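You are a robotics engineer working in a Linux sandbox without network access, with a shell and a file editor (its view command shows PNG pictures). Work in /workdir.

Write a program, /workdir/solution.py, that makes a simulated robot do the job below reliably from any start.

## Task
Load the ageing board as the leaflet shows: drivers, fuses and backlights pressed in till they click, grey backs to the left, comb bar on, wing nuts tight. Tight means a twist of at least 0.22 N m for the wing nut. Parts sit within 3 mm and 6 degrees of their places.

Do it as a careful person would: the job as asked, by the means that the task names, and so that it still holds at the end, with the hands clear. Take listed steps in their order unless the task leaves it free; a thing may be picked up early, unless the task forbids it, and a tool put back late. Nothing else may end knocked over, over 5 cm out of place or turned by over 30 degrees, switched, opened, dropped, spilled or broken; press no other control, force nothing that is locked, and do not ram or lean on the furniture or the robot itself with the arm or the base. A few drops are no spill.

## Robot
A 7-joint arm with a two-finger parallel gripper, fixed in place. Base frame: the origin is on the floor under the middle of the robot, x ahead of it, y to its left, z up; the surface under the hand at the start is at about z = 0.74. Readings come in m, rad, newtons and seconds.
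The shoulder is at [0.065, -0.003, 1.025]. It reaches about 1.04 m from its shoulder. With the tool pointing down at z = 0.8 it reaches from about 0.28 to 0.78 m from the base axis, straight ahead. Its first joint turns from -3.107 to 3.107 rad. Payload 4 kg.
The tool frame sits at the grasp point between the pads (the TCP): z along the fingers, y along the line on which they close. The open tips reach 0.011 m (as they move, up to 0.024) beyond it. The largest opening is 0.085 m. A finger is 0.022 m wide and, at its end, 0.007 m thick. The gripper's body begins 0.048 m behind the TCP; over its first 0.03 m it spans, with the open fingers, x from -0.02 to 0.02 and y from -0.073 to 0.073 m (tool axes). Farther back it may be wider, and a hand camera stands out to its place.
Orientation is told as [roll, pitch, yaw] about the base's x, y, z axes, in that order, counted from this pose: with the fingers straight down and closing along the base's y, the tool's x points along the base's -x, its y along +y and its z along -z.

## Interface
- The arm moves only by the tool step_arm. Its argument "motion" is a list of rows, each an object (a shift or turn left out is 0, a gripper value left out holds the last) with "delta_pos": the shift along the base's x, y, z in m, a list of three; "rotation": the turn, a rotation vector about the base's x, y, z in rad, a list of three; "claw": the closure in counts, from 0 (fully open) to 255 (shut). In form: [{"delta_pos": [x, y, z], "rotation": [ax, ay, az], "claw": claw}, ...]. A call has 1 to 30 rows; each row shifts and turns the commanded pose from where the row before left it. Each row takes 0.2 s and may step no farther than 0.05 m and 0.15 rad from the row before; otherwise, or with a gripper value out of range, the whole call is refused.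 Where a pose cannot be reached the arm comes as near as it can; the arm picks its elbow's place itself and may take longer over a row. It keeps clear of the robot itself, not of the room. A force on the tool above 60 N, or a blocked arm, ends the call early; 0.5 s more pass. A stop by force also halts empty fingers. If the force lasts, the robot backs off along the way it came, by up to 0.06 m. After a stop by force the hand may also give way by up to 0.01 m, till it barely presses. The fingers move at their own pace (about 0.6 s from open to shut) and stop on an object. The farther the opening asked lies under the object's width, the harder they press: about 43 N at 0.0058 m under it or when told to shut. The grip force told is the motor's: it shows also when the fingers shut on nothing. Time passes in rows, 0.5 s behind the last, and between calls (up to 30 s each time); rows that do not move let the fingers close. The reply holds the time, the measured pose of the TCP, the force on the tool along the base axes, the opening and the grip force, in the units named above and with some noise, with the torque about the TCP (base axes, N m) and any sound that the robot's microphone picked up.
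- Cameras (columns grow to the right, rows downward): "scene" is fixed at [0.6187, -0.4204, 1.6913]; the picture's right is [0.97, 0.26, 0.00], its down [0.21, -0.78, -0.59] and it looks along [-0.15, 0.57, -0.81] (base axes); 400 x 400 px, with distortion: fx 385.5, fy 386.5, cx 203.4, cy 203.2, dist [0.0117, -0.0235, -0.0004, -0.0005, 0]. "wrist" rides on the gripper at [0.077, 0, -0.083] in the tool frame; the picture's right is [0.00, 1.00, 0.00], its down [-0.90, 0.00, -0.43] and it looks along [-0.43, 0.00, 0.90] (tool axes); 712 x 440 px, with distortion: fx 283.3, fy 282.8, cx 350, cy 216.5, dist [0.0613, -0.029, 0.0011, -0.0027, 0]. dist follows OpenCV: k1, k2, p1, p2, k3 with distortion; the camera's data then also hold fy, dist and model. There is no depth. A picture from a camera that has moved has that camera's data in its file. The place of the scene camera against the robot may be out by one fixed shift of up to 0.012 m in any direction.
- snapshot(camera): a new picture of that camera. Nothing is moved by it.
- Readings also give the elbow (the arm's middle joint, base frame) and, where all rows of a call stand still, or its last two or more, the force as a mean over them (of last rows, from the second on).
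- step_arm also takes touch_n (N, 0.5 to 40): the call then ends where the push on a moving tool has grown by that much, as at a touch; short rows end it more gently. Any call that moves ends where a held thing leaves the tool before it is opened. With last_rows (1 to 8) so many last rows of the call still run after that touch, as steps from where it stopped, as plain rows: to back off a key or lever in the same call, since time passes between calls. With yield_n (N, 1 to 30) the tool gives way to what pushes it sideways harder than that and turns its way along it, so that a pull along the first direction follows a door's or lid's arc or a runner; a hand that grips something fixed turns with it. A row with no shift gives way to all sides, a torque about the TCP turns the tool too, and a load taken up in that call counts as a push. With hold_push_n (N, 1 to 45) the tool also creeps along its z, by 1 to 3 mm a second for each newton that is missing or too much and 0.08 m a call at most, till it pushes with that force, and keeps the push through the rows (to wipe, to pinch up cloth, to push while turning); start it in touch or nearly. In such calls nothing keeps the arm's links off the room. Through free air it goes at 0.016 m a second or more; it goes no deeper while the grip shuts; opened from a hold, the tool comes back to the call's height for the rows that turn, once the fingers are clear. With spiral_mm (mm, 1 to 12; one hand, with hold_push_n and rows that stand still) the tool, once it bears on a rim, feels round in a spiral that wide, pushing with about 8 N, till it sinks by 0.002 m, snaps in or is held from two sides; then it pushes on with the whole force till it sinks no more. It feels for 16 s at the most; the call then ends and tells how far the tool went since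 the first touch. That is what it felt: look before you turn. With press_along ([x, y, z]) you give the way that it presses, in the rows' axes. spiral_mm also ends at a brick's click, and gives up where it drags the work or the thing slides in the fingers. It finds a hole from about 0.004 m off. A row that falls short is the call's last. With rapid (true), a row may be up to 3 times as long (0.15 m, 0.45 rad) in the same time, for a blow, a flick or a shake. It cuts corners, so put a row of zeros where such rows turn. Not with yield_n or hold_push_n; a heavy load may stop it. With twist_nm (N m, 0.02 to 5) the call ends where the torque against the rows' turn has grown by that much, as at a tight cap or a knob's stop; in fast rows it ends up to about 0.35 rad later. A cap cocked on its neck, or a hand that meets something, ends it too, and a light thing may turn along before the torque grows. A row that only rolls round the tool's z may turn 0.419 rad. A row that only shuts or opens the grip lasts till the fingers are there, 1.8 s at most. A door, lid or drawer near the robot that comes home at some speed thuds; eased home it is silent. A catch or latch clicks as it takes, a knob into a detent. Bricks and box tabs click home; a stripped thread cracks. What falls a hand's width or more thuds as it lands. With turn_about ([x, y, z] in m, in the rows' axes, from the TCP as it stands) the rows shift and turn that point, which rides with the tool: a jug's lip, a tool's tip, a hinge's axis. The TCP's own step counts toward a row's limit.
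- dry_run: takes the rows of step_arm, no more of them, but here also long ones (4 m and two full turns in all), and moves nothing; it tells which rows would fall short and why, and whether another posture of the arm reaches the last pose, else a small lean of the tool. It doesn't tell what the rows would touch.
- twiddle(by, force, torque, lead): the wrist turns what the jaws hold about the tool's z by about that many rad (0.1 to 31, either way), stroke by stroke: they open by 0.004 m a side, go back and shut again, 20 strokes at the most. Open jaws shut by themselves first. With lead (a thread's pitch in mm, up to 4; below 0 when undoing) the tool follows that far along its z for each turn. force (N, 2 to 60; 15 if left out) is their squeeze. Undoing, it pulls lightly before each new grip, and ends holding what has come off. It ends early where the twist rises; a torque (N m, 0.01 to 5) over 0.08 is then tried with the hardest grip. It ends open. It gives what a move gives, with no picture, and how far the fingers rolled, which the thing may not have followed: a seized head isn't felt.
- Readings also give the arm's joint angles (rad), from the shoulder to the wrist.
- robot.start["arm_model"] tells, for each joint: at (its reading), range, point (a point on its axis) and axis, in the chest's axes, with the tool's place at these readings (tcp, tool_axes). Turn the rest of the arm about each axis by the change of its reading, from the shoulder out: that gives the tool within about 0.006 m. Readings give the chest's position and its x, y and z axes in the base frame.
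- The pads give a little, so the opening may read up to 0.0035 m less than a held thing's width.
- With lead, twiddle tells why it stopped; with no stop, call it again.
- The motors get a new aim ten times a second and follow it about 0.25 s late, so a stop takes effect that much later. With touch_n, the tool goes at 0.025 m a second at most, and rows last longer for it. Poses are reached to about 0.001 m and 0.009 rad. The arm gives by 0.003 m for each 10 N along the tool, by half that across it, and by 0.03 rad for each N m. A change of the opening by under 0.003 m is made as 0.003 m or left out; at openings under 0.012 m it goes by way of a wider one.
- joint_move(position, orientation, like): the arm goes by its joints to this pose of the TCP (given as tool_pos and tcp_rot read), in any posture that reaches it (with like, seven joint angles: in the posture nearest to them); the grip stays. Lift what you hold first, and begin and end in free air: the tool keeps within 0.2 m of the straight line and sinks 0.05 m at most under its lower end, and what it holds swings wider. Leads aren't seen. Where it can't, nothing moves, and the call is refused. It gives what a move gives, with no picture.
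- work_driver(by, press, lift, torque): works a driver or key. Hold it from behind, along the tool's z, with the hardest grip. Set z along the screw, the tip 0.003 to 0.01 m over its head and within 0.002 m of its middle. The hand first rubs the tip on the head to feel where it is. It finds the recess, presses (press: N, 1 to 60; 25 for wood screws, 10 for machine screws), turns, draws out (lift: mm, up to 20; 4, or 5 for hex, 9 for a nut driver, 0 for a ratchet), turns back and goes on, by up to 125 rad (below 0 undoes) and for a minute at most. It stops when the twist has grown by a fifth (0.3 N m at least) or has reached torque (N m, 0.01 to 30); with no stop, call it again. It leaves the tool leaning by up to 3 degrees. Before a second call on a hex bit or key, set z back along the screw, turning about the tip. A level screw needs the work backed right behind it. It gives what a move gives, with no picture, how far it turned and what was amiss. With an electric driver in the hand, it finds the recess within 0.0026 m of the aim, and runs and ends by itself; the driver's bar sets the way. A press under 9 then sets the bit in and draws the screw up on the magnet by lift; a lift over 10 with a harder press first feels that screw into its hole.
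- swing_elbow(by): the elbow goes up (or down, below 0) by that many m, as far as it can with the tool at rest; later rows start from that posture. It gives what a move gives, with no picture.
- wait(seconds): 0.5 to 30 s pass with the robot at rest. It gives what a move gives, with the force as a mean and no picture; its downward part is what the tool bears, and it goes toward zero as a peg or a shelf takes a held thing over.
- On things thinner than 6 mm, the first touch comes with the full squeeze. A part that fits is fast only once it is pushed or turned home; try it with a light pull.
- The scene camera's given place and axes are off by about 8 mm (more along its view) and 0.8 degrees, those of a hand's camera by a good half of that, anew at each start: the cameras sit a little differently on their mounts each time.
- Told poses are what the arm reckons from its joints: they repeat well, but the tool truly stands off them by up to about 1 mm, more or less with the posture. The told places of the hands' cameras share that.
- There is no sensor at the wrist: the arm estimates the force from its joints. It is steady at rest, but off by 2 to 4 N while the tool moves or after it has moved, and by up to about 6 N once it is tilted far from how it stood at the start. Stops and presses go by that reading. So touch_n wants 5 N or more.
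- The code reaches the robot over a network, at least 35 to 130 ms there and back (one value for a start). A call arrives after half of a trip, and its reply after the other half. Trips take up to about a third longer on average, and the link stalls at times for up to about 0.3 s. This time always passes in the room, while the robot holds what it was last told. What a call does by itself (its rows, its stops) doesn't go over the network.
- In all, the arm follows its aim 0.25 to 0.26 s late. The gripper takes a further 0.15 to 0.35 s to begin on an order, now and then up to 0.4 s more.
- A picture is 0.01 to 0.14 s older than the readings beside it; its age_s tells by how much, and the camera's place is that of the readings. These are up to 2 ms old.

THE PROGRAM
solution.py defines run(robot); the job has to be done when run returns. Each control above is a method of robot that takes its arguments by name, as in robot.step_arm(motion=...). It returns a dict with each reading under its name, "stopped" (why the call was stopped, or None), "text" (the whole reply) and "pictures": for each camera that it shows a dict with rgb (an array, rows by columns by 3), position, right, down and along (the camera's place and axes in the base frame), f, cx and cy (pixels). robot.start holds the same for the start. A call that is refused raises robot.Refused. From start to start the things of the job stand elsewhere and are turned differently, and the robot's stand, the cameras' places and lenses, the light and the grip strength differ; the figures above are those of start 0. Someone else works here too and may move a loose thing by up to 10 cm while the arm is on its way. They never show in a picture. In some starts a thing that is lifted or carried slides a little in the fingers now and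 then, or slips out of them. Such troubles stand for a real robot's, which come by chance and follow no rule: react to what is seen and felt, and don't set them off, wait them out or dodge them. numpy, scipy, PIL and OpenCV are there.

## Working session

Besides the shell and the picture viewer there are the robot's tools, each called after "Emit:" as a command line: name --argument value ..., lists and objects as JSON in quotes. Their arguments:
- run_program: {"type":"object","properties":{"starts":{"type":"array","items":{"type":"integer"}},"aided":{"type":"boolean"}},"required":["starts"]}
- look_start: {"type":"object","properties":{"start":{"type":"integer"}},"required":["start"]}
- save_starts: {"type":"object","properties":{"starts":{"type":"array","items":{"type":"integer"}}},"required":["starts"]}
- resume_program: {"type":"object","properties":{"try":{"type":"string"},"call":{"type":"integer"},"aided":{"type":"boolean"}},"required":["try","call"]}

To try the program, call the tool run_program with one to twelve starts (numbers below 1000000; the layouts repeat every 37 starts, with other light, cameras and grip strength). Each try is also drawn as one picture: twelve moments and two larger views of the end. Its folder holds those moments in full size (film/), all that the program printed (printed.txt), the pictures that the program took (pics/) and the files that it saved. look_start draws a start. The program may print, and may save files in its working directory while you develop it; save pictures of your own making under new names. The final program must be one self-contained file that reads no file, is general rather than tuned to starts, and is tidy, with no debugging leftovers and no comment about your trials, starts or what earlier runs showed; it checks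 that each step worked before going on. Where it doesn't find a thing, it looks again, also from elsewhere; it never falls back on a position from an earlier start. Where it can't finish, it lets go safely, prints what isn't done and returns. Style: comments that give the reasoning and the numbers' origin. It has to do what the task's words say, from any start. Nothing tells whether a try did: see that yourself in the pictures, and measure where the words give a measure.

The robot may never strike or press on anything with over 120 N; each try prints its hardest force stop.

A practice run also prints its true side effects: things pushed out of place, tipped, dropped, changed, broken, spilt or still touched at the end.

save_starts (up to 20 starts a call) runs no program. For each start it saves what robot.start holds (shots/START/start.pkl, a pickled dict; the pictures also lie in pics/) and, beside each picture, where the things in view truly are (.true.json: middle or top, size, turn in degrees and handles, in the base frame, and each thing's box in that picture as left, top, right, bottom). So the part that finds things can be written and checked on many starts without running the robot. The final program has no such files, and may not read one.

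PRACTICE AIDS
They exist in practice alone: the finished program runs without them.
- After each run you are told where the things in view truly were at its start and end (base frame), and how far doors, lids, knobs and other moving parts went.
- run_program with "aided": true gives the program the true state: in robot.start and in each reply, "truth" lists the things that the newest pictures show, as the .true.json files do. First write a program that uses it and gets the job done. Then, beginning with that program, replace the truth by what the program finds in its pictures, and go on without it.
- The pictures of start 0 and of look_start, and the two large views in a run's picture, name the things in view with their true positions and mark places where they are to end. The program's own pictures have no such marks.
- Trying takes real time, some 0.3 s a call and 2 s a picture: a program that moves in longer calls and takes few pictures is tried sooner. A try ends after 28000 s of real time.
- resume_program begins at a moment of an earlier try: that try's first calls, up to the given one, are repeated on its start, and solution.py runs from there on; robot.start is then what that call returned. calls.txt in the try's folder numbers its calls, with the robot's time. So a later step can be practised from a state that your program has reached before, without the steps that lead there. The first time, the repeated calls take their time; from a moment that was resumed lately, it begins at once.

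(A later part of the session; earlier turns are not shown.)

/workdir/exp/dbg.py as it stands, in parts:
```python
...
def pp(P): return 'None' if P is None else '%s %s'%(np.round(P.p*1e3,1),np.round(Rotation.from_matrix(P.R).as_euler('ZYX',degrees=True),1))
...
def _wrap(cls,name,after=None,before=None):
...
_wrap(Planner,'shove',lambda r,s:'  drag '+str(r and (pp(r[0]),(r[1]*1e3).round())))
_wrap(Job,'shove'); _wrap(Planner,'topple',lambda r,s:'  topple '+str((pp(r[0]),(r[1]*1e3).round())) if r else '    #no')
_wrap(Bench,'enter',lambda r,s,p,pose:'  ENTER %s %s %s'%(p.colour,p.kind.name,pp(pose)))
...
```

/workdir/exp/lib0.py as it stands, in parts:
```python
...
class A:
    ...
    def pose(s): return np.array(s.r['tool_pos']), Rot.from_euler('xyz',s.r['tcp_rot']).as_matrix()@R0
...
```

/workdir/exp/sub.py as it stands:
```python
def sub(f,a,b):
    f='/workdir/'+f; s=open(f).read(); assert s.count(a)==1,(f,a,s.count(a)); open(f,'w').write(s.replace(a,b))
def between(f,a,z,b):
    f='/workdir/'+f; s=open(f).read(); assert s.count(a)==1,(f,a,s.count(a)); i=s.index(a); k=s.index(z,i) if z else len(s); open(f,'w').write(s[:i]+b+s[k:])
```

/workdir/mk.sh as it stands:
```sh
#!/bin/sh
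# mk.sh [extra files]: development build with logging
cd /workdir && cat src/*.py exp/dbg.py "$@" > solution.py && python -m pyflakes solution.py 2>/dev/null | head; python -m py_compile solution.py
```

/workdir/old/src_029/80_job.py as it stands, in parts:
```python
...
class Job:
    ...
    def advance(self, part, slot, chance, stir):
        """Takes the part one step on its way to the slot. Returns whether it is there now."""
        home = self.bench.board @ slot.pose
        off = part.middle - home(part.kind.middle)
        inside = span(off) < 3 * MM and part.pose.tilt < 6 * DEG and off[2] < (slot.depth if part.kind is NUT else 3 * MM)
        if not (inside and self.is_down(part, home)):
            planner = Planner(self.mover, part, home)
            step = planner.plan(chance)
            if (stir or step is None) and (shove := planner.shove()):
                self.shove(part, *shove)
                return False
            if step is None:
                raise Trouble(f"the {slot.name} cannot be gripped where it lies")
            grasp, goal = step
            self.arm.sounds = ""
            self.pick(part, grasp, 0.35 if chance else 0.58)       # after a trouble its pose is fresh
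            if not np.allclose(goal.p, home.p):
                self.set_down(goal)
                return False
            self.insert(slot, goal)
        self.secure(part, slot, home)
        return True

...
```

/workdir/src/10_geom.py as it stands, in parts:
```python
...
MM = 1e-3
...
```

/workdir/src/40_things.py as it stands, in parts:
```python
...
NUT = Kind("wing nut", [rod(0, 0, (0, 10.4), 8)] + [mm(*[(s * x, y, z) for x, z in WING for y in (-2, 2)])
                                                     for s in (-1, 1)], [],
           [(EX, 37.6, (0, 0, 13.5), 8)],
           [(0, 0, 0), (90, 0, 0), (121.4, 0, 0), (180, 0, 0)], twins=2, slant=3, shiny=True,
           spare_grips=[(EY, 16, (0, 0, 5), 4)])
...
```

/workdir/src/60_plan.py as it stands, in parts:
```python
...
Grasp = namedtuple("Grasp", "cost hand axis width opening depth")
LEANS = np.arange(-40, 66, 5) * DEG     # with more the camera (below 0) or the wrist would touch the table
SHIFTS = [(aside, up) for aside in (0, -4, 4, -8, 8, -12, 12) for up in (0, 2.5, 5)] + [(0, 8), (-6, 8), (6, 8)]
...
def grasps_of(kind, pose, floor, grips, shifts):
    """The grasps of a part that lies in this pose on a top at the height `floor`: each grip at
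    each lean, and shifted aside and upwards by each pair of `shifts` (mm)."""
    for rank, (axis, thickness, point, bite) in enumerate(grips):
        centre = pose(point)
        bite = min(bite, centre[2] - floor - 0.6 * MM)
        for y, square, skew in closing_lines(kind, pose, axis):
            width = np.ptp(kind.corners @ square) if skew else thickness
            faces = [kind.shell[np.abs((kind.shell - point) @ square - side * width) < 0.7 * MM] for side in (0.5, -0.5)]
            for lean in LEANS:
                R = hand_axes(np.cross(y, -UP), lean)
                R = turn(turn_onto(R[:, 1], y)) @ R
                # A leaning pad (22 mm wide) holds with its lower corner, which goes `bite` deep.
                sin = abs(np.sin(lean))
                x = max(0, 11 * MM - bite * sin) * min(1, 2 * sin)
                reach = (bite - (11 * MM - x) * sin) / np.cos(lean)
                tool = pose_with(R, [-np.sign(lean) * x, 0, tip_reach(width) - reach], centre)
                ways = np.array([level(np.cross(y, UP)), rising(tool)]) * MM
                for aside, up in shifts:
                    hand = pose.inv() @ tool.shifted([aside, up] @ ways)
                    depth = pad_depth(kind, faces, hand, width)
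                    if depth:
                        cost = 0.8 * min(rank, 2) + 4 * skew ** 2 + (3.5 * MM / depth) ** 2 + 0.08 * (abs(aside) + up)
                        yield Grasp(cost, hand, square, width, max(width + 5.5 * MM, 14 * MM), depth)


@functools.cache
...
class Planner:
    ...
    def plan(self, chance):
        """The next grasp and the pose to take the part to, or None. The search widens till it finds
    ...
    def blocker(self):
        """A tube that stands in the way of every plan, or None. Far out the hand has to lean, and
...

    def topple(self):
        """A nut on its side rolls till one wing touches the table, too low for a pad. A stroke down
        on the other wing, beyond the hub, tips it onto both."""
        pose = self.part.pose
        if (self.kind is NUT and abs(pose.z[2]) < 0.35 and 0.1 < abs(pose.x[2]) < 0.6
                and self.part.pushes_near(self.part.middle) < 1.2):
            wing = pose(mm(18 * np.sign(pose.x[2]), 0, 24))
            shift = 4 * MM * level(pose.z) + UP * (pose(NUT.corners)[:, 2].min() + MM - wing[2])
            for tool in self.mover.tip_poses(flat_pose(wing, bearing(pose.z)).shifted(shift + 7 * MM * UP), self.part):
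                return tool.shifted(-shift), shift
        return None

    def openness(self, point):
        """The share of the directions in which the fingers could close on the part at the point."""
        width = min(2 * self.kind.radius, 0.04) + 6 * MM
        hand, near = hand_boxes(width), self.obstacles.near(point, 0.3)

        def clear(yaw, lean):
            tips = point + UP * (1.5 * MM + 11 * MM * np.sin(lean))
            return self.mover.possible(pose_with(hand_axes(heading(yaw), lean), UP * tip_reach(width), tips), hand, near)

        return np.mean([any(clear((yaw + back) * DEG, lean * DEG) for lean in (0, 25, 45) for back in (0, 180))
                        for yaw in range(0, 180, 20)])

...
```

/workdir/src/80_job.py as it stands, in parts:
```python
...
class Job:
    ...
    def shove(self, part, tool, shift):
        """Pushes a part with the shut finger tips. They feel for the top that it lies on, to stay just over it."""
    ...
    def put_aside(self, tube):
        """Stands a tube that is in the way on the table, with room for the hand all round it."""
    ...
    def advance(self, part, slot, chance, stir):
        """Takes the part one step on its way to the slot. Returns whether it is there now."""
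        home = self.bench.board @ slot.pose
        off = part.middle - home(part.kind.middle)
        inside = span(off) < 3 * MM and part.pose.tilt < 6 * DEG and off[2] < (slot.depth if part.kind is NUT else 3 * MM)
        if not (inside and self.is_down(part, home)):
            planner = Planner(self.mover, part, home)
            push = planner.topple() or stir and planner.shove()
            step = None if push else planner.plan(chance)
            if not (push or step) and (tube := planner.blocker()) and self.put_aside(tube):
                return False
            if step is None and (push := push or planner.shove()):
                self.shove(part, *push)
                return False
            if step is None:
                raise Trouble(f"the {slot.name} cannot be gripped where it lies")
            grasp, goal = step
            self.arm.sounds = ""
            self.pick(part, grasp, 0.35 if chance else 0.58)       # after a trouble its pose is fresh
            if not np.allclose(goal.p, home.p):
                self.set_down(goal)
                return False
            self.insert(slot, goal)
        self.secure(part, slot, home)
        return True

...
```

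```bash
cd /workdir && cp -r src old/src_033 && cat exp/sub.py && python - <<'EOF'
exec(open('exp/sub.py').read())
f='src/60_plan.py'
between(f,"    def topple(self):","    def openness(self, point):","")
sub(f,"""                        cost = 0.8 * min(rank, 2) + 4 * skew ** 2 + (3.5 * MM / depth) ** 2 + 0.08 * (abs(aside) + up)
                        yield Grasp(cost, hand""","""                        cost = 0.8 * min(rank, 2) + 4 * skew ** 2 + (3.5 * MM / depth) ** 2 + 0.08 * (abs(aside) + up)
                        # A nut on its side rolls on its hub, and a wing dives under a pad that is not well past it.
                        cost += SHAKY * (kind is NUT and abs(pose.z[2]) < 0.35 and depth < (3.1 if skew else 4.5) * MM)
                        yield Grasp(cost, hand""")
sub(f,"LEANS = np.arange","SHAKY = 20                              # the cost of a grasp that fails as often as not\nLEANS = np.arange")
f='src/80_job.py'
between(f,"            push = planner.topple() or stir","            if step is None:\n","""            step = planner.plan(chance)
            if step is None and (tube := planner.blocker()) and self.put_aside(tube):
                return False
            poor = step is None or stir or step[0].cost > SHAKY and len(part.pushed_at) < 3
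            if poor and (push := planner.shove()):
                self.shove(part, *push)
                return False
""")
sub('exp/dbg.py',"""; _wrap(Planner,'topple',lambda r,s:'  topple '+str((pp(r[0]),(r[1]*1e3).round())) if r else '    #no')""","")
EOF
grep -n "def advance" -A28 src/80_job.py; grep -n "Where a part cannot be gripped" -A8 src/60_plan.py; ./mk.sh
```

```text
def sub(f,a,b):
    f='/workdir/'+f; s=open(f).read(); assert s.count(a)==1,(f,a,s.count(a)); open(f,'w').write(s.replace(a,b))
def between(f,a,z,b):
    f='/workdir/'+f; s=open(f).read(); assert s.count(a)==1,(f,a,s.count(a)); i=s.index(a); k=s.index(z,i) if z else len(s); open(f,'w').write(s[:i]+b+s[k:])
301:    def advance(self, part, slot, chance, stir):
302-        """Takes the part one step on its way to the slot. Returns whether it is there now."""
303-        home = self.bench.board @ slot.pose
304-        off = part.middle - home(part.kind.middle)
305-        inside = span(off) < 3 * MM and part.pose.tilt < 6 * DEG and off[2] < (slot.depth if part.kind is NUT else 3 * MM)
306-        if not (inside and self.is_down(part, home)):
307-            planner = Planner(self.mover, part, home)
308-            step = planner.plan(chance)
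309-            if step is None and (tube := planner.blocker()) and self.put_aside(tube):
310-                return False
311-            poor = step is None or stir or step[0].cost > SHAKY and len(part.pushed_at) < 3
312-            if poor and (push := planner.shove()):
313-                self.shove(part, *push)
314-                return False
315-            if step is None:
316-                raise Trouble(f"the {slot.name} cannot be gripped where it lies")
317-            grasp, goal = step
318-            self.arm.sounds = ""
319-            self.pick(part, grasp, 0.35 if chance else 0.58)       # after a trouble its pose is fresh
320-            if not np.allclose(goal.p, home.p):
321-                self.set_down(goal)
322-                return False
323-            self.insert(slot, goal)
324-        self.secure(part, slot, home)
325-        return True
326-
327-    def load(self, slot):
328-        """Brings a part of the right kind and colour to the slot, starting afresh after each trouble.
329-        Returns whether that worked."""
314:    # Where a part cannot be gripped, it is pushed with the shut finger tips. Such a push is given as the
315-    # tool's pose at its start and a shift.
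316-
317-    def openness(self, point):
318-        """The share of the directions in which the fingers could close on the part at the point."""
319-        width = min(2 * self.kind.radius, 0.04) + 6 * MM
320-        hand, near = hand_boxes(width), self.obstacles.near(point, 0.3)
321-
322-        def clear(yaw, lean):
```

Emit:
run_program --starts '[124,123,126,128,130,131,134]'

```text
start 124: the program ran to its end; ended at 1789 s after 913 calls; force stops 0; side effects: none; picture: runs/034_start124/film.png
truly, at the start (base frame, m): blue comb bar middle [0.364, 0.253, 0.747], turned -35.0 degrees; silver spacer tube middle [0.754, 0.168, 0.785], turned -45.0 degrees; silver spacer tube middle [0.811, 0.111, 0.785], turned -45.0 degrees; white plug-in backlight middle [0.282, 0.524, 0.786], turned -45.0 degrees; white plug-in backlight middle [0.291, 0.621, 0.786], turned -45.0 degrees; white plug-in backlight middle [0.277, 0.423, 0.786], turned -45.0 degrees; green plug-in backlight middle [0.185, 0.515, 0.786], turned -45.0 degrees; green plug-in backlight middle [0.383, 0.529, 0.786], turned -45.0 degrees; green plug-in backlight middle [0.236, 0.57, 0.786], turned -45.0 degrees; orange plug-in backlight middle [0.337, 0.575, 0.786], turned -45.0 degrees; orange plug-in backlight middle [0.33, 0.476, 0.786], turned -45.0 degrees; orange plug-in backlight middle [0.231, 0.469, 0.786], turned -45.0 degrees; green driver block middle [0.724, 0.3, 0.747], turned -171.0 degrees; orange driver block middle [0.871, 0.3, 0.747], turned 145.0 degrees; white driver block middle [0.783, 0.145, 0.751], turned -180.0 degrees; purple fuse middle [0.668, 0.102, 0.757], turned -45.0 degrees
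truly, at the end (base frame, m): blue comb bar middle [0.536, 0.324, 0.851], turned -45.0 degrees; silver spacer tube middle [0.437, 0.423, 0.803], turned -36.0 degrees; silver spacer tube middle [0.635, 0.225, 0.803], turned -75.0 degrees; white plug-in backlight middle [0.481, 0.379, 0.806], turned -45.0 degrees; white plug-in backlight middle [0.499, 0.36, 0.806], turned -45.0 degrees; white plug-in backlight middle [0.462, 0.397, 0.807], turned -45.0 degrees; green plug-in backlight middle [0.536, 0.323, 0.806], turned -45.0 degrees; green plug-in backlight middle [0.517, 0.342, 0.806], turned -45.0 degrees; green plug-in backlight middle [0.554, 0.305, 0.806], turned -45.0 degrees; orange plug-in backlight middle [0.609, 0.25, 0.806], turned -45.0 degrees; orange plug-in backlight middle [0.573, 0.287, 0.806], turned -45.0 degrees; orange plug-in backlight middle [0.591, 0.269, 0.807], turned -45.0 degrees; green driver block middle [0.484, 0.296, 0.779], turned -45.0 degrees; orange driver block middle [0.54, 0.241, 0.779], turned -45.0 degrees; white driver block middle [0.429, 0.351, 0.779], turned -45.0 degrees; purple fuse middle [0.455, 0.326, 0.775], turned -45.0 degrees
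The board is loaded.

start 123: the program ran to its end; ended at 1882 s after 984 calls; force stops 0; side effects: none; picture: runs/034_start123/film.png
truly, at the start (base frame, m): blue comb bar middle [0.44, 0.244, 0.747], turned 117.0 degrees; silver spacer tube middle [0.79, 0.203, 0.785], turned -45.0 degrees; silver spacer tube middle [0.846, 0.146, 0.785], turned -45.0 degrees; white plug-in backlight middle [0.317, 0.559, 0.786], turned -45.0 degrees; white plug-in backlight middle [0.326, 0.657, 0.786], turned -45.0 degrees; white plug-in backlight middle [0.312, 0.459, 0.786], turned -45.0 degrees; green plug-in backlight middle [0.22, 0.551, 0.786], turned -45.0 degrees; green plug-in backlight middle [0.418, 0.565, 0.786], turned -45.0 degrees; green plug-in backlight middle [0.271, 0.605, 0.786], turned -45.0 degrees; orange plug-in backlight middle [0.372, 0.611, 0.786], turned -45.0 degrees; orange plug-in backlight middle [0.365, 0.512, 0.786], turned -45.0 degrees; orange plug-in backlight middle [0.266, 0.505, 0.786], turned -45.0 degrees; green driver block middle [0.868, -0.003, 0.747], turned 174.0 degrees; orange driver block middle [0.656, -0.037, 0.747], turned 143.0 degrees; white driver block middle [0.598, 0.059, 0.747], turned 80.0 degrees; purple fuse middle [0.703, 0.138, 0.757], turned -45.0 degrees
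truly, at the end (base frame, m): blue comb bar middle [0.571, 0.36, 0.851], turned -45.0 degrees; silver spacer tube middle [0.472, 0.458, 0.803], turned -45.0 degrees; silver spacer tube middle [0.671, 0.26, 0.803], turned -105.0 degrees; white plug-in backlight middle [0.516, 0.414, 0.806], turned -45.0 degrees; white plug-in backlight middle [0.535, 0.396, 0.806], turned -45.0 degrees; white plug-in backlight middle [0.498, 0.433, 0.806], turned -45.0 degrees; green plug-in backlight middle [0.571, 0.359, 0.807], turned -45.0 degrees; green plug-in backlight middle [0.553, 0.378, 0.806], turned -45.0 degrees; green plug-in backlight middle [0.589, 0.34, 0.806], turned -45.0 degrees; orange plug-in backlight middle [0.645, 0.285, 0.806], turned -45.0 degrees; orange plug-in backlight middle [0.608, 0.322, 0.806], turned -45.0 degrees; orange plug-in backlight middle [0.626, 0.304, 0.806], turned -45.0 degrees; green driver block middle [0.52, 0.332, 0.779], turned -45.0 degrees; orange driver block middle [0.575, 0.276, 0.779], turned 135.0 degrees; white driver block middle [0.465, 0.387, 0.779], turned -45.0 degrees; purple fuse middle [0.49, 0.362, 0.775], turned -45.0 degrees
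The board is loaded.

start 126: the program ran to its end; ended at 2269 s after 1152 calls; force stops 0; side effects: none; picture: runs/034_start126/film.png
truly, at the start (base frame, m): blue comb bar middle [0.449, 0.158, 0.747], turned 146.0 degrees; silver spacer tube middle [0.754, 0.168, 0.785], turned -45.0 degrees; silver spacer tube middle [0.811, 0.111, 0.785], turned -45.0 degrees; white plug-in backlight middle [0.282, 0.524, 0.786], turned -45.0 degrees; white plug-in backlight middle [0.291, 0.621, 0.786], turned -45.0 degrees; white plug-in backlight middle [0.277, 0.423, 0.786], turned -45.0 degrees; green plug-in backlight middle [0.185, 0.515, 0.786], turned -45.0 degrees; green plug-in backlight middle [0.383, 0.529, 0.786], turned -45.0 degrees; green plug-in backlight middle [0.236, 0.57, 0.786], turned -45.0 degrees; orange plug-in backlight middle [0.337, 0.575, 0.786], turned -45.0 degrees; orange plug-in backlight middle [0.33, 0.476, 0.786], turned -45.0 degrees; orange plug-in backlight middle [0.231, 0.469, 0.786], turned -45.0 degrees; green driver block middle [0.626, 0.422, 0.747], turned -122.0 degrees; orange driver block middle [0.82, -0.072, 0.747], turned -93.0 degrees; white driver block middle [0.687, 0.165, 0.751], turned 161.0 degrees; purple fuse middle [0.668, 0.102, 0.757], turned -45.0 degrees
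truly, at the end (base frame, m): blue comb bar middle [0.537, 0.324, 0.851], turned 135.0 degrees; silver spacer tube middle [0.437, 0.423, 0.803], turned -45.0 degrees; silver spacer tube middle [0.635, 0.225, 0.803], turned -75.0 degrees; white plug-in backlight middle [0.481, 0.379, 0.806], turned -45.0 degrees; white plug-in backlight middle [0.499, 0.36, 0.806], turned -45.0 degrees; white plug-in backlight middle [0.462, 0.397, 0.806], turned -45.0 degrees; green plug-in backlight middle [0.536, 0.324, 0.806], turned -45.0 degrees; green plug-in backlight middle [0.518, 0.342, 0.806], turned -45.0 degrees; green plug-in backlight middle [0.554, 0.305, 0.807], turned -45.0 degrees; orange plug-in backlight middle [0.609, 0.25, 0.806], turned -45.0 degrees; orange plug-in backlight middle [0.573, 0.287, 0.807], turned -45.0 degrees; orange plug-in backlight middle [0.591, 0.268, 0.806], turned -45.0 degrees; green driver block middle [0.484, 0.296, 0.779], turned -45.0 degrees; orange driver block middle [0.54, 0.241, 0.779], turned -45.0 degrees; white driver block middle [0.429, 0.351, 0.779], turned -45.0 degrees; purple fuse middle [0.454, 0.326, 0.776], turned -45.0 degrees
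The board is loaded.

start 128: the program ran to its end; ended at 1431 s after 775 calls; force stops 0; side effects: none; picture: runs/034_start128/film.png
truly, at the start (base frame, m): blue comb bar middle [0.398, 0.228, 0.747], turned 149.0 degrees; silver spacer tube middle [0.754, 0.168, 0.785], turned -45.0 degrees; silver spacer tube middle [0.811, 0.111, 0.785], turned -45.0 degrees; white plug-in backlight middle [0.282, 0.524, 0.786], turned -45.0 degrees; white plug-in backlight middle [0.291, 0.621, 0.786], turned -45.0 degrees; white plug-in backlight middle [0.277, 0.423, 0.786], turned -45.0 degrees; green plug-in backlight middle [0.185, 0.515, 0.786], turned -45.0 degrees; green plug-in backlight middle [0.383, 0.529, 0.786], turned -45.0 degrees; green plug-in backlight middle [0.236, 0.57, 0.786], turned -45.0 degrees; orange plug-in backlight middle [0.337, 0.575, 0.786], turned -45.0 degrees; orange plug-in backlight middle [0.33, 0.476, 0.786], turned -45.0 degrees; orange plug-in backlight middle [0.231, 0.469, 0.786], turned -45.0 degrees; green driver block middle [0.535, 0.095, 0.747], turned 103.0 degrees; orange driver block middle [0.597, 0.131, 0.747], turned -19.0 degrees; white driver block middle [0.712, -0.127, 0.747], turned -127.0 degrees; purple fuse middle [0.668, 0.102, 0.757], turned -45.0 degrees
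truly, at the end (base frame, m): blue comb bar middle [0.536, 0.323, 0.851], turned 135.0 degrees; silver spacer tube middle [0.635, 0.225, 0.803], turned -76.0 degrees; green plug-in backlight middle [0.536, 0.324, 0.807], turned -45.0 degrees; green plug-in backlight middle [0.518, 0.342, 0.806], turned -45.0 degrees; green plug-in backlight middle [0.555, 0.306, 0.807], turned -45.0 degrees; orange plug-in backlight middle [0.609, 0.25, 0.806], turned -45.0 degrees; orange plug-in backlight middle [0.573, 0.287, 0.807], turned -45.0 degrees; orange plug-in backlight middle [0.591, 0.269, 0.806], turned -45.0 degrees; green driver block middle [0.484, 0.296, 0.779], turned -45.0 degrees; orange driver block middle [0.54, 0.241, 0.779], turned -45.0 degrees; white driver block middle [0.429, 0.351, 0.779], turned -44.0 degrees; purple fuse middle [0.455, 0.326, 0.775], turned -45.0 degrees; purple fuse middle [0.51, 0.271, 0.775], turned -45.0 degrees; purple fuse middle [0.565, 0.216, 0.775], turned -45.0 degrees; wing nut middle [0.635, 0.225, 0.868], turned -50.0 degrees; ageing leaflet middle [0.695, 0.582, 0.873], turned -52.0 degrees
The board is loaded.

start 130: the program ran to its end; ended at 1639 s after 850 calls; force stops 0; side effects: none; picture: runs/034_start130/film.png
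truly, at the start (base frame, m): blue comb bar middle [0.392, 0.21, 0.747], turned -52.0 degrees; silver spacer tube middle [0.754, 0.168, 0.785], turned -45.0 degrees; silver spacer tube middle [0.811, 0.111, 0.785], turned -45.0 degrees; white plug-in backlight middle [0.282, 0.524, 0.786], turned -45.0 degrees; white plug-in backlight middle [0.291, 0.621, 0.786], turned -45.0 degrees; white plug-in backlight middle [0.277, 0.423, 0.786], turned -45.0 degrees; green plug-in backlight middle [0.185, 0.515, 0.786], turned -45.0 degrees; green plug-in backlight middle [0.383, 0.529, 0.786], turned -45.0 degrees; green plug-in backlight middle [0.236, 0.57, 0.786], turned -45.0 degrees; orange plug-in backlight middle [0.337, 0.575, 0.786], turned -45.0 degrees; orange plug-in backlight middle [0.33, 0.476, 0.786], turned -45.0 degrees; green driver block middle [0.634, -0.036, 0.747], turned -18.0 degrees; orange driver block middle [0.539, 0.077, 0.747], turned -106.0 degrees; white driver block middle [0.786, 0.19, 0.75], turned -131.0 degrees; purple fuse middle [0.668, 0.102, 0.757], turned -45.0 degrees; purple fuse middle [0.707, 0.063, 0.757], turned -45.0 degrees
truly, at the end (base frame, m): blue comb bar middle [0.537, 0.324, 0.851], turned -45.0 degrees; silver spacer tube middle [0.437, 0.423, 0.803], turned -46.0 degrees; silver spacer tube middle [0.636, 0.225, 0.803], turned -75.0 degrees; white plug-in backlight middle [0.48, 0.379, 0.806], turned -45.0 degrees; white plug-in backlight middle [0.499, 0.36, 0.806], turned -45.0 degrees; white plug-in backlight middle [0.462, 0.397, 0.807], turned -45.0 degrees; green plug-in backlight middle [0.536, 0.324, 0.806], turned -45.0 degrees; green plug-in backlight middle [0.517, 0.342, 0.806], turned -45.0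 degrees; green plug-in backlight middle [0.554, 0.305, 0.806], turned -45.0 degrees; orange plug-in backlight middle [0.61, 0.25, 0.806], turned -45.0 degrees; orange plug-in backlight middle [0.573, 0.287, 0.807], turned -45.0 degrees; orange plug-in backlight middle [0.591, 0.268, 0.806], turned -45.0 degrees; green driver block middle [0.484, 0.296, 0.779], turned -45.0 degrees; orange driver block middle [0.54, 0.241, 0.779], turned -45.0 degrees; white driver block middle [0.429, 0.351, 0.779], turned -45.0 degrees; purple fuse middle [0.454, 0.326, 0.775], turned -45.0 degrees
The board is loaded.

start 131: the program ran to its end; ended at 1987 s after 1037 calls; force stops 0; side effects: none; picture: runs/034_start131/film.png
truly, at the start (base frame, m): blue comb bar middle [0.352, 0.172, 0.747], turned -50.0 degrees; silver spacer tube middle [0.684, 0.168, 0.785], turned -45.0 degrees; silver spacer tube middle [0.74, 0.111, 0.785], turned -45.0 degrees; white plug-in backlight middle [0.211, 0.524, 0.786], turned -45.0 degrees; white plug-in backlight middle [0.22, 0.621, 0.786], turned -45.0 degrees; white plug-in backlight middle [0.206, 0.423, 0.786], turned -45.0 degrees; green plug-in backlight middle [0.114, 0.515, 0.786], turned -45.0 degrees; green plug-in backlight middle [0.312, 0.529, 0.786], turned -45.0 degrees; green plug-in backlight middle [0.165, 0.57, 0.786], turned -45.0 degrees; orange plug-in backlight middle [0.266, 0.575, 0.786], turned -45.0 degrees; orange plug-in backlight middle [0.259, 0.476, 0.786], turned -45.0 degrees; orange plug-in backlight middle [0.16, 0.469, 0.786], turned -45.0 degrees; green driver block middle [0.68, 0.312, 0.747], turned 48.0 degrees; orange driver block middle [0.419, 0.187, 0.747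], turned -33.0 degrees; white driver block middle [0.751, 0.158, 0.749], turned -134.0 degrees; purple fuse middle [0.597, 0.102, 0.757], turned -45.0 degrees
truly, at the end (base frame, m): blue comb bar middle [0.465, 0.323, 0.851], turned -45.0 degrees; silver spacer tube middle [0.366, 0.423, 0.803], turned -45.0 degrees; silver spacer tube middle [0.564, 0.225, 0.803], turned -75.0 degrees; white plug-in backlight middle [0.41, 0.378, 0.806], turned -45.0 degrees; white plug-in backlight middle [0.428, 0.36, 0.806], turned -45.0 degrees; white plug-in backlight middle [0.392, 0.397, 0.806], turned -45.0 degrees; green plug-in backlight middle [0.465, 0.323, 0.807], turned -45.0 degrees; green plug-in backlight middle [0.447, 0.342, 0.806], turned -45.0 degrees; green plug-in backlight middle [0.483, 0.305, 0.806], turned -45.0 degrees; orange plug-in backlight middle [0.539, 0.25, 0.806], turned -45.0 degrees; orange plug-in backlight middle [0.502, 0.287, 0.807], turned -45.0 degrees; orange plug-in backlight middle [0.52, 0.268, 0.807], turned -46.0 degrees; green driver block middle [0.414, 0.296, 0.779], turned -45.0 degrees; orange driver block middle [0.469, 0.241, 0.779], turned -45.0 degrees; white driver block middle [0.359, 0.351, 0.779], turned 135.0 degrees; purple fuse middle [0.384, 0.326, 0.775], turned 135.0 degrees
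The board is loaded.

start 134: the program ran to its end; ended at 1862 s after 1000 calls; force stops 0; side effects: none; picture: runs/034_start134/film.png
truly, at the start (base frame, m): blue comb bar middle [0.352, 0.22, 0.747], turned 128.0 degrees; silver spacer tube middle [0.754, 0.168, 0.785], turned -45.0 degrees; silver spacer tube middle [0.811, 0.111, 0.785], turned -45.0 degrees; white plug-in backlight middle [0.282, 0.524, 0.786], turned -45.0 degrees; white plug-in backlight middle [0.291, 0.621, 0.786], turned -45.0 degrees; white plug-in backlight middle [0.277, 0.423, 0.786], turned -45.0 degrees; green plug-in backlight middle [0.185, 0.515, 0.786], turned -45.0 degrees; green plug-in backlight middle [0.383, 0.529, 0.786], turned -45.0 degrees; green plug-in backlight middle [0.236, 0.57, 0.786], turned -45.0 degrees; orange plug-in backlight middle [0.337, 0.575, 0.786], turned -45.0 degrees; orange plug-in backlight middle [0.33, 0.476, 0.786], turned -45.0 degrees; orange plug-in backlight middle [0.231, 0.469, 0.786], turned -45.0 degrees; green driver block middle [0.453, 0.229, 0.747], turned -170.0 degrees; orange driver block middle [0.627, 0.081, 0.751], turned -30.0 degrees; white driver block middle [0.515, 0.052, 0.747], turned -87.0 degrees; purple fuse middle [0.668, 0.102, 0.757], turned -45.0 degrees
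truly, at the end (base frame, m): blue comb bar middle [0.536, 0.324, 0.851], turned 135.0 degrees; silver spacer tube middle [0.437, 0.423, 0.803], turned -45.0 degrees; silver spacer tube middle [0.635, 0.225, 0.803], turned -75.0 degrees; white plug-in backlight middle [0.481, 0.379, 0.807], turned -45.0 degrees; white plug-in backlight middle [0.499, 0.36, 0.806], turned -45.0 degrees; white plug-in backlight middle [0.463, 0.398, 0.806], turned -45.0 degrees; green plug-in backlight middle [0.536, 0.324, 0.806], turned -45.0 degrees; green plug-in backlight middle [0.517, 0.342, 0.807], turned -45.0 degrees; green plug-in backlight middle [0.554, 0.305, 0.806], turned -45.0 degrees; orange plug-in backlight middle [0.609, 0.25, 0.806], turned -45.0 degrees; orange plug-in backlight middle [0.572, 0.287, 0.806], turned -45.0 degrees; orange plug-in backlight middle [0.591, 0.269, 0.807], turned -45.0 degrees; green driver block middle [0.484, 0.296, 0.779], turned -45.0 degrees; orange driver block middle [0.54, 0.241, 0.779], turned -45.0 degrees; white driver block middle [0.429, 0.351, 0.779], turned -45.0 degrees; purple fuse middle [0.454, 0.326, 0.775], turned 135.0 degrees
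The board is loaded.
```

```bash
cd /workdir; cp -r src old/src_034; python sm.py 034 | cut -c1-520; df -h /workdir | tail -1
```

```text
## 034_start123 t 1882 unwinds 0 forcestops 0 
  white driver #83: (w22 d6.5 45>-45s) !is not where it was#87 x0.95 (w24 d10.9 0>1s) x0.86 (w30 d4.5 50>-40s) x0.89 (w14 d11.0 -35>55H) 
  green driver #165: (w30 d4.9 25>25s) slip#176 x0.89 (w30 d5.0 20>20s) x0.96 (w30 d4.7 50>-40s) x0.83 (w14 d10.9 -35>55H) 
  white card 1 #396: (w3 d10.9 0>-0H) slip#405 x0.85 (w38 d5.3 40r-5>-44H) slip#429 x0.90 (w38 d3.5 -5>-20s) x0.88 (w38 d1.5 50>-40s) (w3 d10.6 5>5H) 
  orange card 1 #598: (w3 d10.9 0>-0H) slip#604 x0.91 (w38 d10.9 -0>4H) 
## 034_start124 t 1789 unwinds 0 forcestops 0 
  white driver #104: NOPLAN (w30 d5.6 10>10s) (w18 d11.0 10>10H) x0.74 (w30 d5.6 10>10s) x0.97 (w30 d4.5 50>-40s) x0.97 (w14 d10.9 -40>50H) 
  comb bar #608: NOPLAN SHOVE x0.85 NOPLAN SHOVE x0.87 (w24 d7.0 -0>0H) 
  right wing nut #779: NOPLAN SHOVE x0.81 (w37 d3.2 -0>63s) x0.80 (w38 d10.7 0>-0H) 
## 034_start126 t 2269 unwinds 0 forcestops 0 
  white driver #93: (w24 d9.8 20>20s) slip#102 x0.93 (w24 d9.2 25>25s) x0.94 (w30 d5.0 65>-25s) x0.92 (w14 d11.0 55>-35H) 
  green card 1 #385: (w3 d10.9 0>0H) miss miss miss !does not go in#431 x0.93 (w3 d10.9 0>-22s) (w3 d10.9 0>0H) miss pushF !is not all the way down#518 x0.82 (w38 d2.4 -0>0s) slip#533 x0.80 (w38 d2.4 -0>0s) x0.78 (w38 d1.5 45>-45s) (w3 d10.9 0>0H) 
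  left wing nut #774: NOPLAN SHOVE x0.87 NOPLAN SHOVE x0.84 (w38 d3.7 -30>64s) x0.76 (w38 d10.7 -0>0H) 
  right wing nut #928: (w38 d3.8 -5>57s) SHOVE x0.86 (w38 d3.9 -40>53s) x0.80 (w38 d10.7 0>0H) slip#980 x0.92 NOPLAN SHOVE x x0.82 (w37 d3.1 0>0s) SHOVE x0.90 (w37 d2.3 -10>53s) x0.82 (w38 d9.1 0>0H) 
## 034_start128 t 1431 unwinds 0 forcestops 0 
## 034_start130 t 1639 unwinds 0 forcestops 0 
## 034_start131 t 1987 unwinds 0 forcestops 0 
  white driver #91: (w30 d6.1 5>16s) x0.91 (w30 d4.6 50>-40s) slip#131 x0.91 (w24 d10.8 5>5s) x0.93 (w30 d5.0 65>-25s) x0.95 (w14 d11.0 50>-40H) 
  fuse orange zone #355: (w5 d9.2 -5>-5H) slip#363 x0.78 (w19 d2.3 0>-11s) x0.85 (w19 d3.3 -10>-10s) x0.80 (w19 d3.0 50>-40s) (w5 d8.5 -10>-10H) 
  white card 2 #480: (w3 d10.9 -0>0H) miss miss 
  left wing nut #718: (w38 d3.0 35>-40s) SHOVE x0.89 (w38 d6.4 0>-0s) x0.87 (w38 d4.4 -40>53s) x0.79 (w38 d10.7 0>0H) 
## 034_start134 t 1862 unwinds 0 forcestops 0 
  white driver #91: (w30 d4.4 -40>50s) x0.92 (w14 d11.0 -40>50H) slip#124 x0.84 (w14 d10.9 50>-40s) x0.91 (w14 d11.0 50>-40H) 
  fuse white zone #305: (w5 d9.2 -5>-5H) slip#314 x0.86 (w19 d4.4 0>-0s) x0.81 (w19 d2.7 45>-37s) (w5 d9.2 -5>-5H) 
  white card 2 #451: (w3 d10.9 -0>-0H) slip#460 x0.94 (w3 d10.6 5>-8H) 
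  white card 3 #485: (w3 d10.9 -0>-0H) slip#491 x0.95 (w3 d10.7 5>5H) 
  green card 1 #522: (w3 d10.9 -0>-0H) slip#528 x0.94 (w38 d10.8 -10>-15H) 
/dev/vda        252G  2.2G   79G   3% /
```

View /workdir/runs/034_start126/film.png

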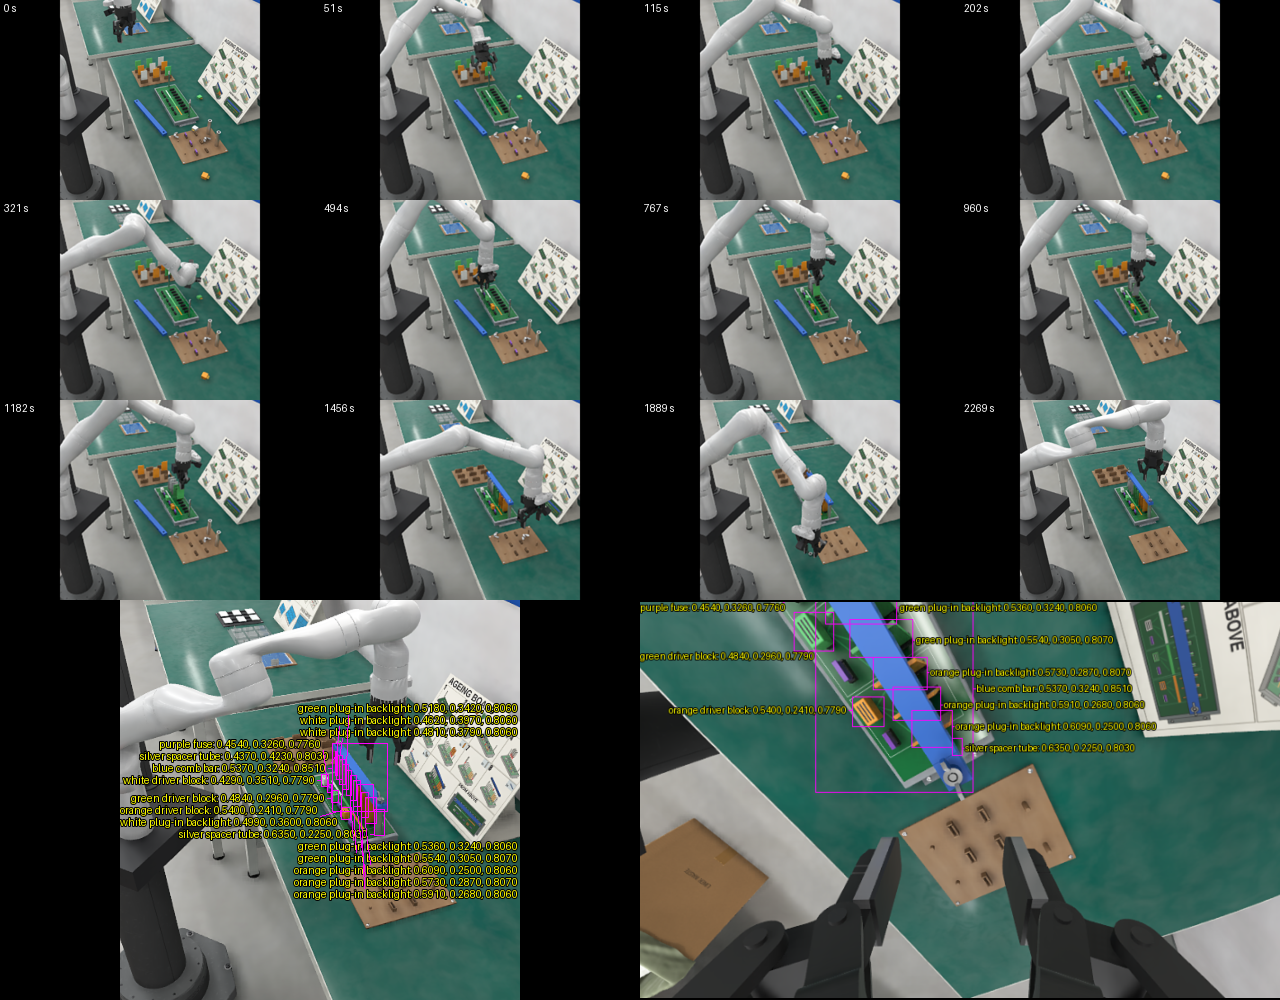

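```bash
cd /workdir && cat mv.sh; ./mv.sh 034_start126 385 432 210
```

```text
#!/bin/sh
# mv.sh run from to: all lines between two call numbers
sed -n "/^    #$2 /,/^    #$3 /p" /workdir/runs/$1/log.txt | grep -v picture | sed "s/'stops so far[^']*'//; s/ er=\[[^]]*\]//; s/ ([0-9].[0-9]s)//; s/  */ /g; s/hold_push_n/push/; s/; the commanded pose is now the measured one//; s/\[\]//; s/ Tz=[^ ]*//; s/approached as far as the arm can//" | cut -c1-${4:-200}
 #385 4 t=655 p=[501.9 364.4 921.2] e=[ 0. -0. 0.6] F=[-0.79 0.99 1.14] w=14.0 
 #386 11 t=658 p=[386. 534.5 873.6] e=[0.4 0.1 0.8] F=[-0.72 1.11 0.31] w=14.0 
 refit #387 backlight share 0.85 moved [ 0.7 -1.2 -0. ] rot [ 1.2 1.2 -0.1] 
 #388 4 t=659 p=[387.9 531.8 863.8] e=[-0. 0.3 1.1] F=[-0.4 0.42 -0.39] w=14.0 
 #389 7{'touch_n': 12} t=661 p=[387.4 532.5 837.8] e=[0. 0.4 0.1] F=[ 0.1 -0.8 0.4] w=14.0 
 #390 2 t=662 p=[387.4 532.3 837.6] e=[ 0. 0.2 -0.1] F=[ 0.17 -0.93 0.58] w=2.7 
 #391 6 t=664 p=[388.2 531.3 873.1] e=[ 0.1 -0.1 0.4] F=[-1.76 0.52 -0.92] w=2.7 
 #392 4 t=666 p=[387.5 531.9 883.1] e=[-0.6 0.6 0.3] F=[-1.05 -0.23 -0.15] w=2.7 
 #393 16 t=669 p=[521.7 345.7 961.1] e=[-0.4 -0.3 -0.3] F=[0.01 0.36 0.14] w=2.7 
 #394 6 t=671 p=[522.3 346.2 881.8] e=[0.2 0.2 0.4] F=[-0.97 0.24 -0.13] w=2.7 
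 #in
 in_hand #395 foot d(tool)=[-0.1 0.5 -0.1] rot [ 0.2 0. -0.1] share 0.88/0.90 
 board_near #395 d=[0.2 0.2 0.2]
 #396 4 t=673 p=[521.3 347.1 873.8] e=[-0.5 0.3 0.2] F=[-1.58 0.05 -0.38] w=2.7 
 line_up tool home [521.8 346.8 857.6]
 #397 5{'touch_n': 8} t=674 p=[521.8 347.3 871.5] e=[ 0.1 0.4 13.9] F=[-2.1 -0.2 0.3] w=2.7 ['touch']
 #398 5{'push': 12, 'spiral_mm': 3} t=691 p=[520.5 346.1 870.4] e=[-1.2 -0.8 -1.1] F=[-1.75 -0.07 7.75] w=2.7 ['the tool went since the first touch: [-0.0014, -0.0011, -0.0011]']
 #399 5 t=693 p=[520.2 346.4 870.4] e=[1.2 1.3 9.2] F=[ 0.42 2.26 13.44] w=2.7 
 push 20 F=[ 0.42 2.26 13.44] 
 #400 5 t=694 p=[518.5 344.9 869.9] e=[ 1.3 1. 15.4] F=[-0.47 0.09 22.32] w=2.7 
 push 28 F=[-0.47 0.09 22.32] 
 #401 5 t=696 p=[517. 343.8 868.7] e=[ 1.4 1. 20. ] F=[-2.72 -2.2 30.32] w=2.7 
 push 35 F=[-2.72 -2.2 30.32] 
 seat green backlight 1 False d=[-4.8 -3. 11.1]
 #402 7 t=698 p=[518.3 344. 868.9] e=[-0.8 -1.2 7.2] F=[-0.83 -0.39 12.25] w=2.7 
 push 2 F=[-0.83 -0.39 12.25] 
 #403 5 t=699 p=[518.6 344.5 869. ] e=[-1.8 -1.5 2.6] F=[0.07 0.04 5.28] w=2.7 
 push 2 F=[0.07 0.04 5.28] 
 #404 4 t=700 p=[518.8 344.6 869. ] e=[-2. -1.7 1.1] F=[-0.86 0.08 4.23] w=2.7 
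 push 2 F=[-0.86 0.08 4.23] 
 #405 5 t=702 p=[518.3 345.3 880.1] e=[-2.5 -1. -1.5] F=[-0.17 1.09 -1.19] w=2.7 
 #406 4 t=704 p=[521.6 346.9 881.1] e=[-0.1 0.2 -0.2] F=[ 0.09 0.72 -1.2 ] w=2.7 
 #in
 in_hand #407 foot d(tool)=[0.5 0.1 0.5] rot [ 0. -0.1 -0.1] share 0.93/0.99 
 board_near #407 d=[-0. 0.2 0.3]
 #408 4 t=705 p=[520.6 345.8 874.5] e=[-0.4 -0.6 0.4] F=[ 0.44 0.79 -0.89] w=2.7 
 line_up tool home [521. 346.4 858.1]
 #409 5{'touch_n': 8} t=706 p=[520.4 345.6 869.2] e=[-0.5 -0.7 11.1] F=[ 0.1 0.5 -0.5] w=2.7 ['touch']
 #410 5{'push': 12, 'spiral_mm': 3} t=724 p=[518.6 345.9 868.8] e=[-2.3 -0.4 -0.4] F=[-1.52 -0.58 8. ] w=2.7 ['the tool went since the first touch: [-0.0021, 0.0001, -0.0006]']
 #411 5 t=725 p=[518. 345.7 868.8] e=[0.9 0.8 9.2] F=[-1.57 -1.09 17.84] w=2.7 
 push 20 F=[-1.57 -1.09 17.84] 
 #412 5 t=727 p=[517.2 345.6 868.4] e=[ 1.4 1.5 13.5] F=[-1.62 -1.28 23.39] w=2.7 
 push 28 F=[-1.62 -1.28 23.39] 
 #413 5 t=728 p=[516.6 345.5 868.4] e=[ 2.2 2.4 18.8] F=[-3.14 -2.91 31.99] w=3.1 
 push 35 F=[-3.14 -2.91 31.99] 
 seat green backlight 1 False d=[-4.4 -0.9 10.3]
 #414 7 t=730 p=[518.2 345.8 868.8] e=[0.1 0.2 5.4] F=[-1.25 -0.5 13.81] w=2.7 
 push 2 F=[-1.25 -0.5 13.81] 
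 #415 5 t=732 p=[518.6 346.3 868.9] e=[-1. -0.3 0.1] F=[0.57 0.28 5.69] w=2.7 
 push 2 F=[0.57 0.28 5.69] 
 #416 4 t=733 p=[518.5 346.4 868.7] e=[-1.6 -0.5 -1.8] F=[0.91 0.45 4.27] w=2.7 
 push 2 F=[0.91 0.45 4.27] 
 #417 5 t=735 p=[518.1 346.9 879.3] e=[-2. 0. -2.8] F=[0.55 0.36 0.82] w=2.7 
 #418 4 t=736 p=[517.7 346.6 888.6] e=[-0.4 -0.3 -0.7] F=[ 0.5 -0.84 -0.07] w=2.7 
 #419 4 t=738 p=[520.6 346.4 891.8] e=[-0.4 0.2 -0. ] F=[ 0.45 -0.75 -0.68] w=2.7 
 #420 4 t=739 p=[520.5 346.2 881.6] e=[-0.5 -0. -0.2] F=[-0.28 0.51 0.4 ] w=2.7 
 #in
 in_hand #421 foot d(tool)=[ 0.2 -0. 0. ] rot [ 0. 0.1 -0.1] share 0.93/0.99 
 board_near #421 d=[-0. 0.2 0.4]
 #422 4 t=740 p=[520.6 346.4 874.1] e=[-0.4 -0. -0.2] F=[-0.71 0.57 0.43] w=2.7 
 line_up tool home [521. 346.4 858.3]
 #423 4{'touch_n': 8} t=742 p=[520.9 346.5 869.1] e=[-0. 0.1 10.8] F=[0.1 0.5 0.8] w=2.7 ['touch']
 #424 5{'push': 12, 'spiral_mm': 3} t=759 p=[518.9 346.7 868.3] e=[-2. 0.3 -0.8] F=[-1.03 -0.43 7.98] w=3.1 ['the tool went since the first touch: [-0.0022, 0.0, -0.0007]']
 #425 5 t=760 p=[517.9 346.3 868.2] e=[0.5 0.6 9.1] F=[-0.99 0.01 14.49] w=3.1 
 push 20 F=[-0.99 0.01 14.49] 
 #426 5 t=762 p=[517.4 346.1 867.9] e=[ 1.7 1.5 15. ] F=[-1.49 -0.43 22.24] w=3.1 
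 push 28 F=[-1.49 -0.43 22.24] 
 #427 5 t=764 p=[516.1 345.4 867.5] e=[ 2. 1.9 20.5] F=[-3.64 -2.49 31.05] w=3.1 
 push 35 F=[-3.64 -2.49 31.05] 
 seat green backlight 1 False d=[-4.9 -1. 9.2]
 #428 7 t=766 p=[517.6 346.1 867.7] e=[-0.1 0.2 7.3] F=[-1.64 -1.13 14.33] w=3.1 
 push 2 F=[-1.64 -1.13 14.33] 
 #429 5 t=767 p=[518.1 346.3 867.8] e=[-1.2 -0.7 1.7] F=[-0.28 0.08 5.57] w=3.1 
 push 2 F=[-0.28 0.08 5.57] 
 #430 4 t=768 p=[518. 346.2 867.8] e=[-1.7 -1.1 0.1] F=[-0.14 0.27 3.99] w=3.1 
 push 2 F=[-0.14 0.27 3.99] 
 #431 5 t=770 p=[516.9 347.1 879.4] e=[-2.8 -0.2 -2.9] F=[-0.43 1.27 0.25] w=2.7 
 !! Job.insert: Trouble('the green backlight 1 does not go in')
PRINT At the green backlight 1: the green backlight 1 does not go in.
 #432 2 t=771 p=[516.9 347. 879.3] e=[ 0. -0.1 -0.1] F=[-0.43 1.3 0.16] w=2.7 
```

```bash
cd /workdir && cat exp/t34.py; cat exp/dev.py | head -90; ls runs/034_start126/pics | head -3
```

```text
# t34.py run kind n:pose ...  pictures with the logged pose of that kind nearest the picture's middle
exec(open('/workdir/exp/dev.py').read())
run,kind=sys.argv[1],[k for n,k in KINDS.items() if sys.argv[2] in n][0]; ims=[]
for n in map(int,sys.argv[3:]):
    e=entry(run,n); v=view_of(run,e); nx=[x for x in loadlog(run) if x['n']>=e['n']]
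    if e['held']: P=_ps(e['tool'])@_ps(e['held'][1])
    else:
        for x in nx:
            ps=[_ps(p[2]) for p in x['parts'] if p[0]==kind.name and p[2] is not None and not p[3] and span(p[2][1]-v.pose.p)<0.2]
            if ps: break
        P=min(ps,key=lambda p:span(p.p-_ps(e['tool']).p))
    im=draw(v,kind.model,P,s=2 if kind.radius<0.03 else 1,crop=130,mid=kind.middle); cv2.putText(im,str(e['n']),(5,20),0,0.7,(0,255,255),2); ims.append(im)
montage(ims,4)
import pickle,glob,sys,time
for f in sorted(glob.glob('/workdir/src/*.py')): exec(compile(open(f).read(),f,'exec'))
np.set_printoptions(suppress=True,linewidth=170,precision=3)
@functools.lru_cache(None)
def loadlog(run): return pickle.load(open(f'/workdir/runs/{run}/log.pkl','rb'))
def rpose(r): return Pose(r['tool_pos'],Rotation.from_euler('xyz',r['tcp_rot']).as_matrix()@TOOL_DOWN)
def mkview(l,gain=1,mount=Pose()): return View(l[1],hand_boxes(l[2]['width'])[IN_VIEW].at(rpose(l[2])),gain,mount)
def draw(view,model,pose,s=2,crop=None,col=(0,0,255),im=None,screens=Boxes.around(),mid=None):
    if im is None: im=cv2.resize(np.clip(view.rgb[:,:,::-1],0,255).astype('u1'),None,fx=s,fy=s,interpolation=cv2.INTER_CUBIC)
    pts,*_=model.outline(view,pose,screens,1.0)
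    for p in view.pixels(pose(pts)):
        q=np.rint((p+0.5)*s-0.5).astype(int)
        if 0<=q[0]<im.shape[1] and 0<=q[1]<im.shape[0]: im[q[1],q[0]]=col
    if crop:
        c=(view.pixels(pose(model.start.mean(0) if mid is None else mid))*s).astype(int); im=cv2.copyMakeBorder(im,crop,crop,crop,crop,0)
        c=np.clip(c,0,[im.shape[1]-2*crop,im.shape[0]-2*crop]); im=im[c[1]:c[1]+2*crop,c[0]:c[0]+2*crop]
    return im
def montage(ims,cols,out='/workdir/v/a.png'):
    ims=[cv2.cvtColor(i,cv2.COLOR_GRAY2BGR) if i.ndim==2 else i for i in ims]
    h=max(i.shape[0] for i in ims); w=max(i.shape[1] for i in ims)
    ims=[cv2.copyMakeBorder(i,0,h-i.shape[0],0,w-i.shape[1],0) for i in ims]
    cols=min(cols,len(ims))
    while len(ims)%cols: ims.append(np.zeros_like(ims[0]))
    cv2.imwrite(out,np.vstack([np.hstack(ims[i:i+cols]) for i in range(0,len(ims),cols)]))
def pp(P): return '%s %s'%(np.round(P.p*1e3,1),np.round(Rotation.from_matrix(P.R).as_euler('ZYX',degrees=True),1))
import warnings; warnings.filterwarnings('ignore',message='Gimbal')
import json
from PIL import Image
KINDS={k.name:k for k in (DRIVER,FUSE,CARD,TUBE,BAR,NUT)}
def _ps(o): return None if o is None else Pose(o[1],o[2])
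def entry(run,n):
    return [e for e in loadlog(run) if e['n']<=n][-1]
@functools.lru_cache(None)
def _pics(run): return [(f[:-5],json.load(open(f))) for f in sorted(glob.glob(f'/workdir/runs/{run}/pics/*_wrist.json'),key=lambda f:int(f.split('/')[-1].split('_')[0]))[1:]]
def picture(run,n):
    L=loadlog(run); k=[e['n'] for e in L].index(n); P=_pics(run)
    f,d=P[k] if len(P)==len(L) else min(P,key=lambda p:np.linalg.norm(p[1]['position']-_ps(L[k]['tool'])(CAMERA)))
    assert np.linalg.norm(d['position']-_ps(L[k]['tool'])(CAMERA))<0.003
    return dict(d,rgb=np.array(Image.open(f+'.png').convert('RGB')))
def view_of(run,e,mount=None):
    if isinstance(e,int): e=entry(run,e)
    v=View(picture(run,e['n']),hand_boxes(e['width'])[IN_VIEW].at(_ps(e['tool'])),e['gain'],mount or _ps(e['mount'])); v.n=e['n']; v.truth=e['truth']; return v
class FakeRobot:
    class Refused(Exception): pass
    def __init__(s,k=0): s.start=pickle.load(open(f'/workdir/shots/{k}/start.pkl','rb'))
def _rim(r):
    if r is None or hasattr(r,'equations'): return r
    if r.shape[1]==2: return ConvexHull(r)
    P=np.array([np.linalg.solve([a[:2],c[:2]],[-a[2],-c[2]]) for a,c in itertools.combinations(r,2) if abs(np.linalg.det([a[:2],c[:2]]))>1e-9])
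    return ConvexHull(P[(P@r[:,:2].T+r[:,2]).max(1)<1e-7])
def state(run,n):
    e=entry(run,n); j=Job(FakeRobot()); b=j.bench
    b.board,b.plate,b.rack,b.leaflet=map(_ps,e['fix']); b.table=e['table']; b.rim=_rim(e['rim']); b.zone_colours=e['zones']
    b.specks,b.speck_colours=e['specks'][0].astype(float),e['specks'][1].astype(int)
    for name,col,pose,fit_ in e['parts']:
        p=Part(KINDS[name],col,_ps(pose)); p.fitted=fit_; b.parts.append(p)
    t=_ps(e['tool']); j.arm.aim=t; j.arm.reply=dict(j.arm.reply,tool_pos=t.p,tcp_rot=Rotation.from_matrix(t.R@TOOL_DOWN).as_euler('xyz'),width=e['width'])
    j.eyes.mount=_ps(e['mount'])
    if e['held']: j.held=_ps(e['held'][1])
    return j
def bgr(v,s=1): return cv2.resize(np.clip(v.rgb[:,:,::-1],0,255).astype('u1'),None,fx=s,fy=s,interpolation=cv2.INTER_AREA if s<1 else cv2.INTER_CUBIC)
exec(open('/workdir/exp/cases.py').read())
000_scene.json
000_scene.png
000_wrist.json
```

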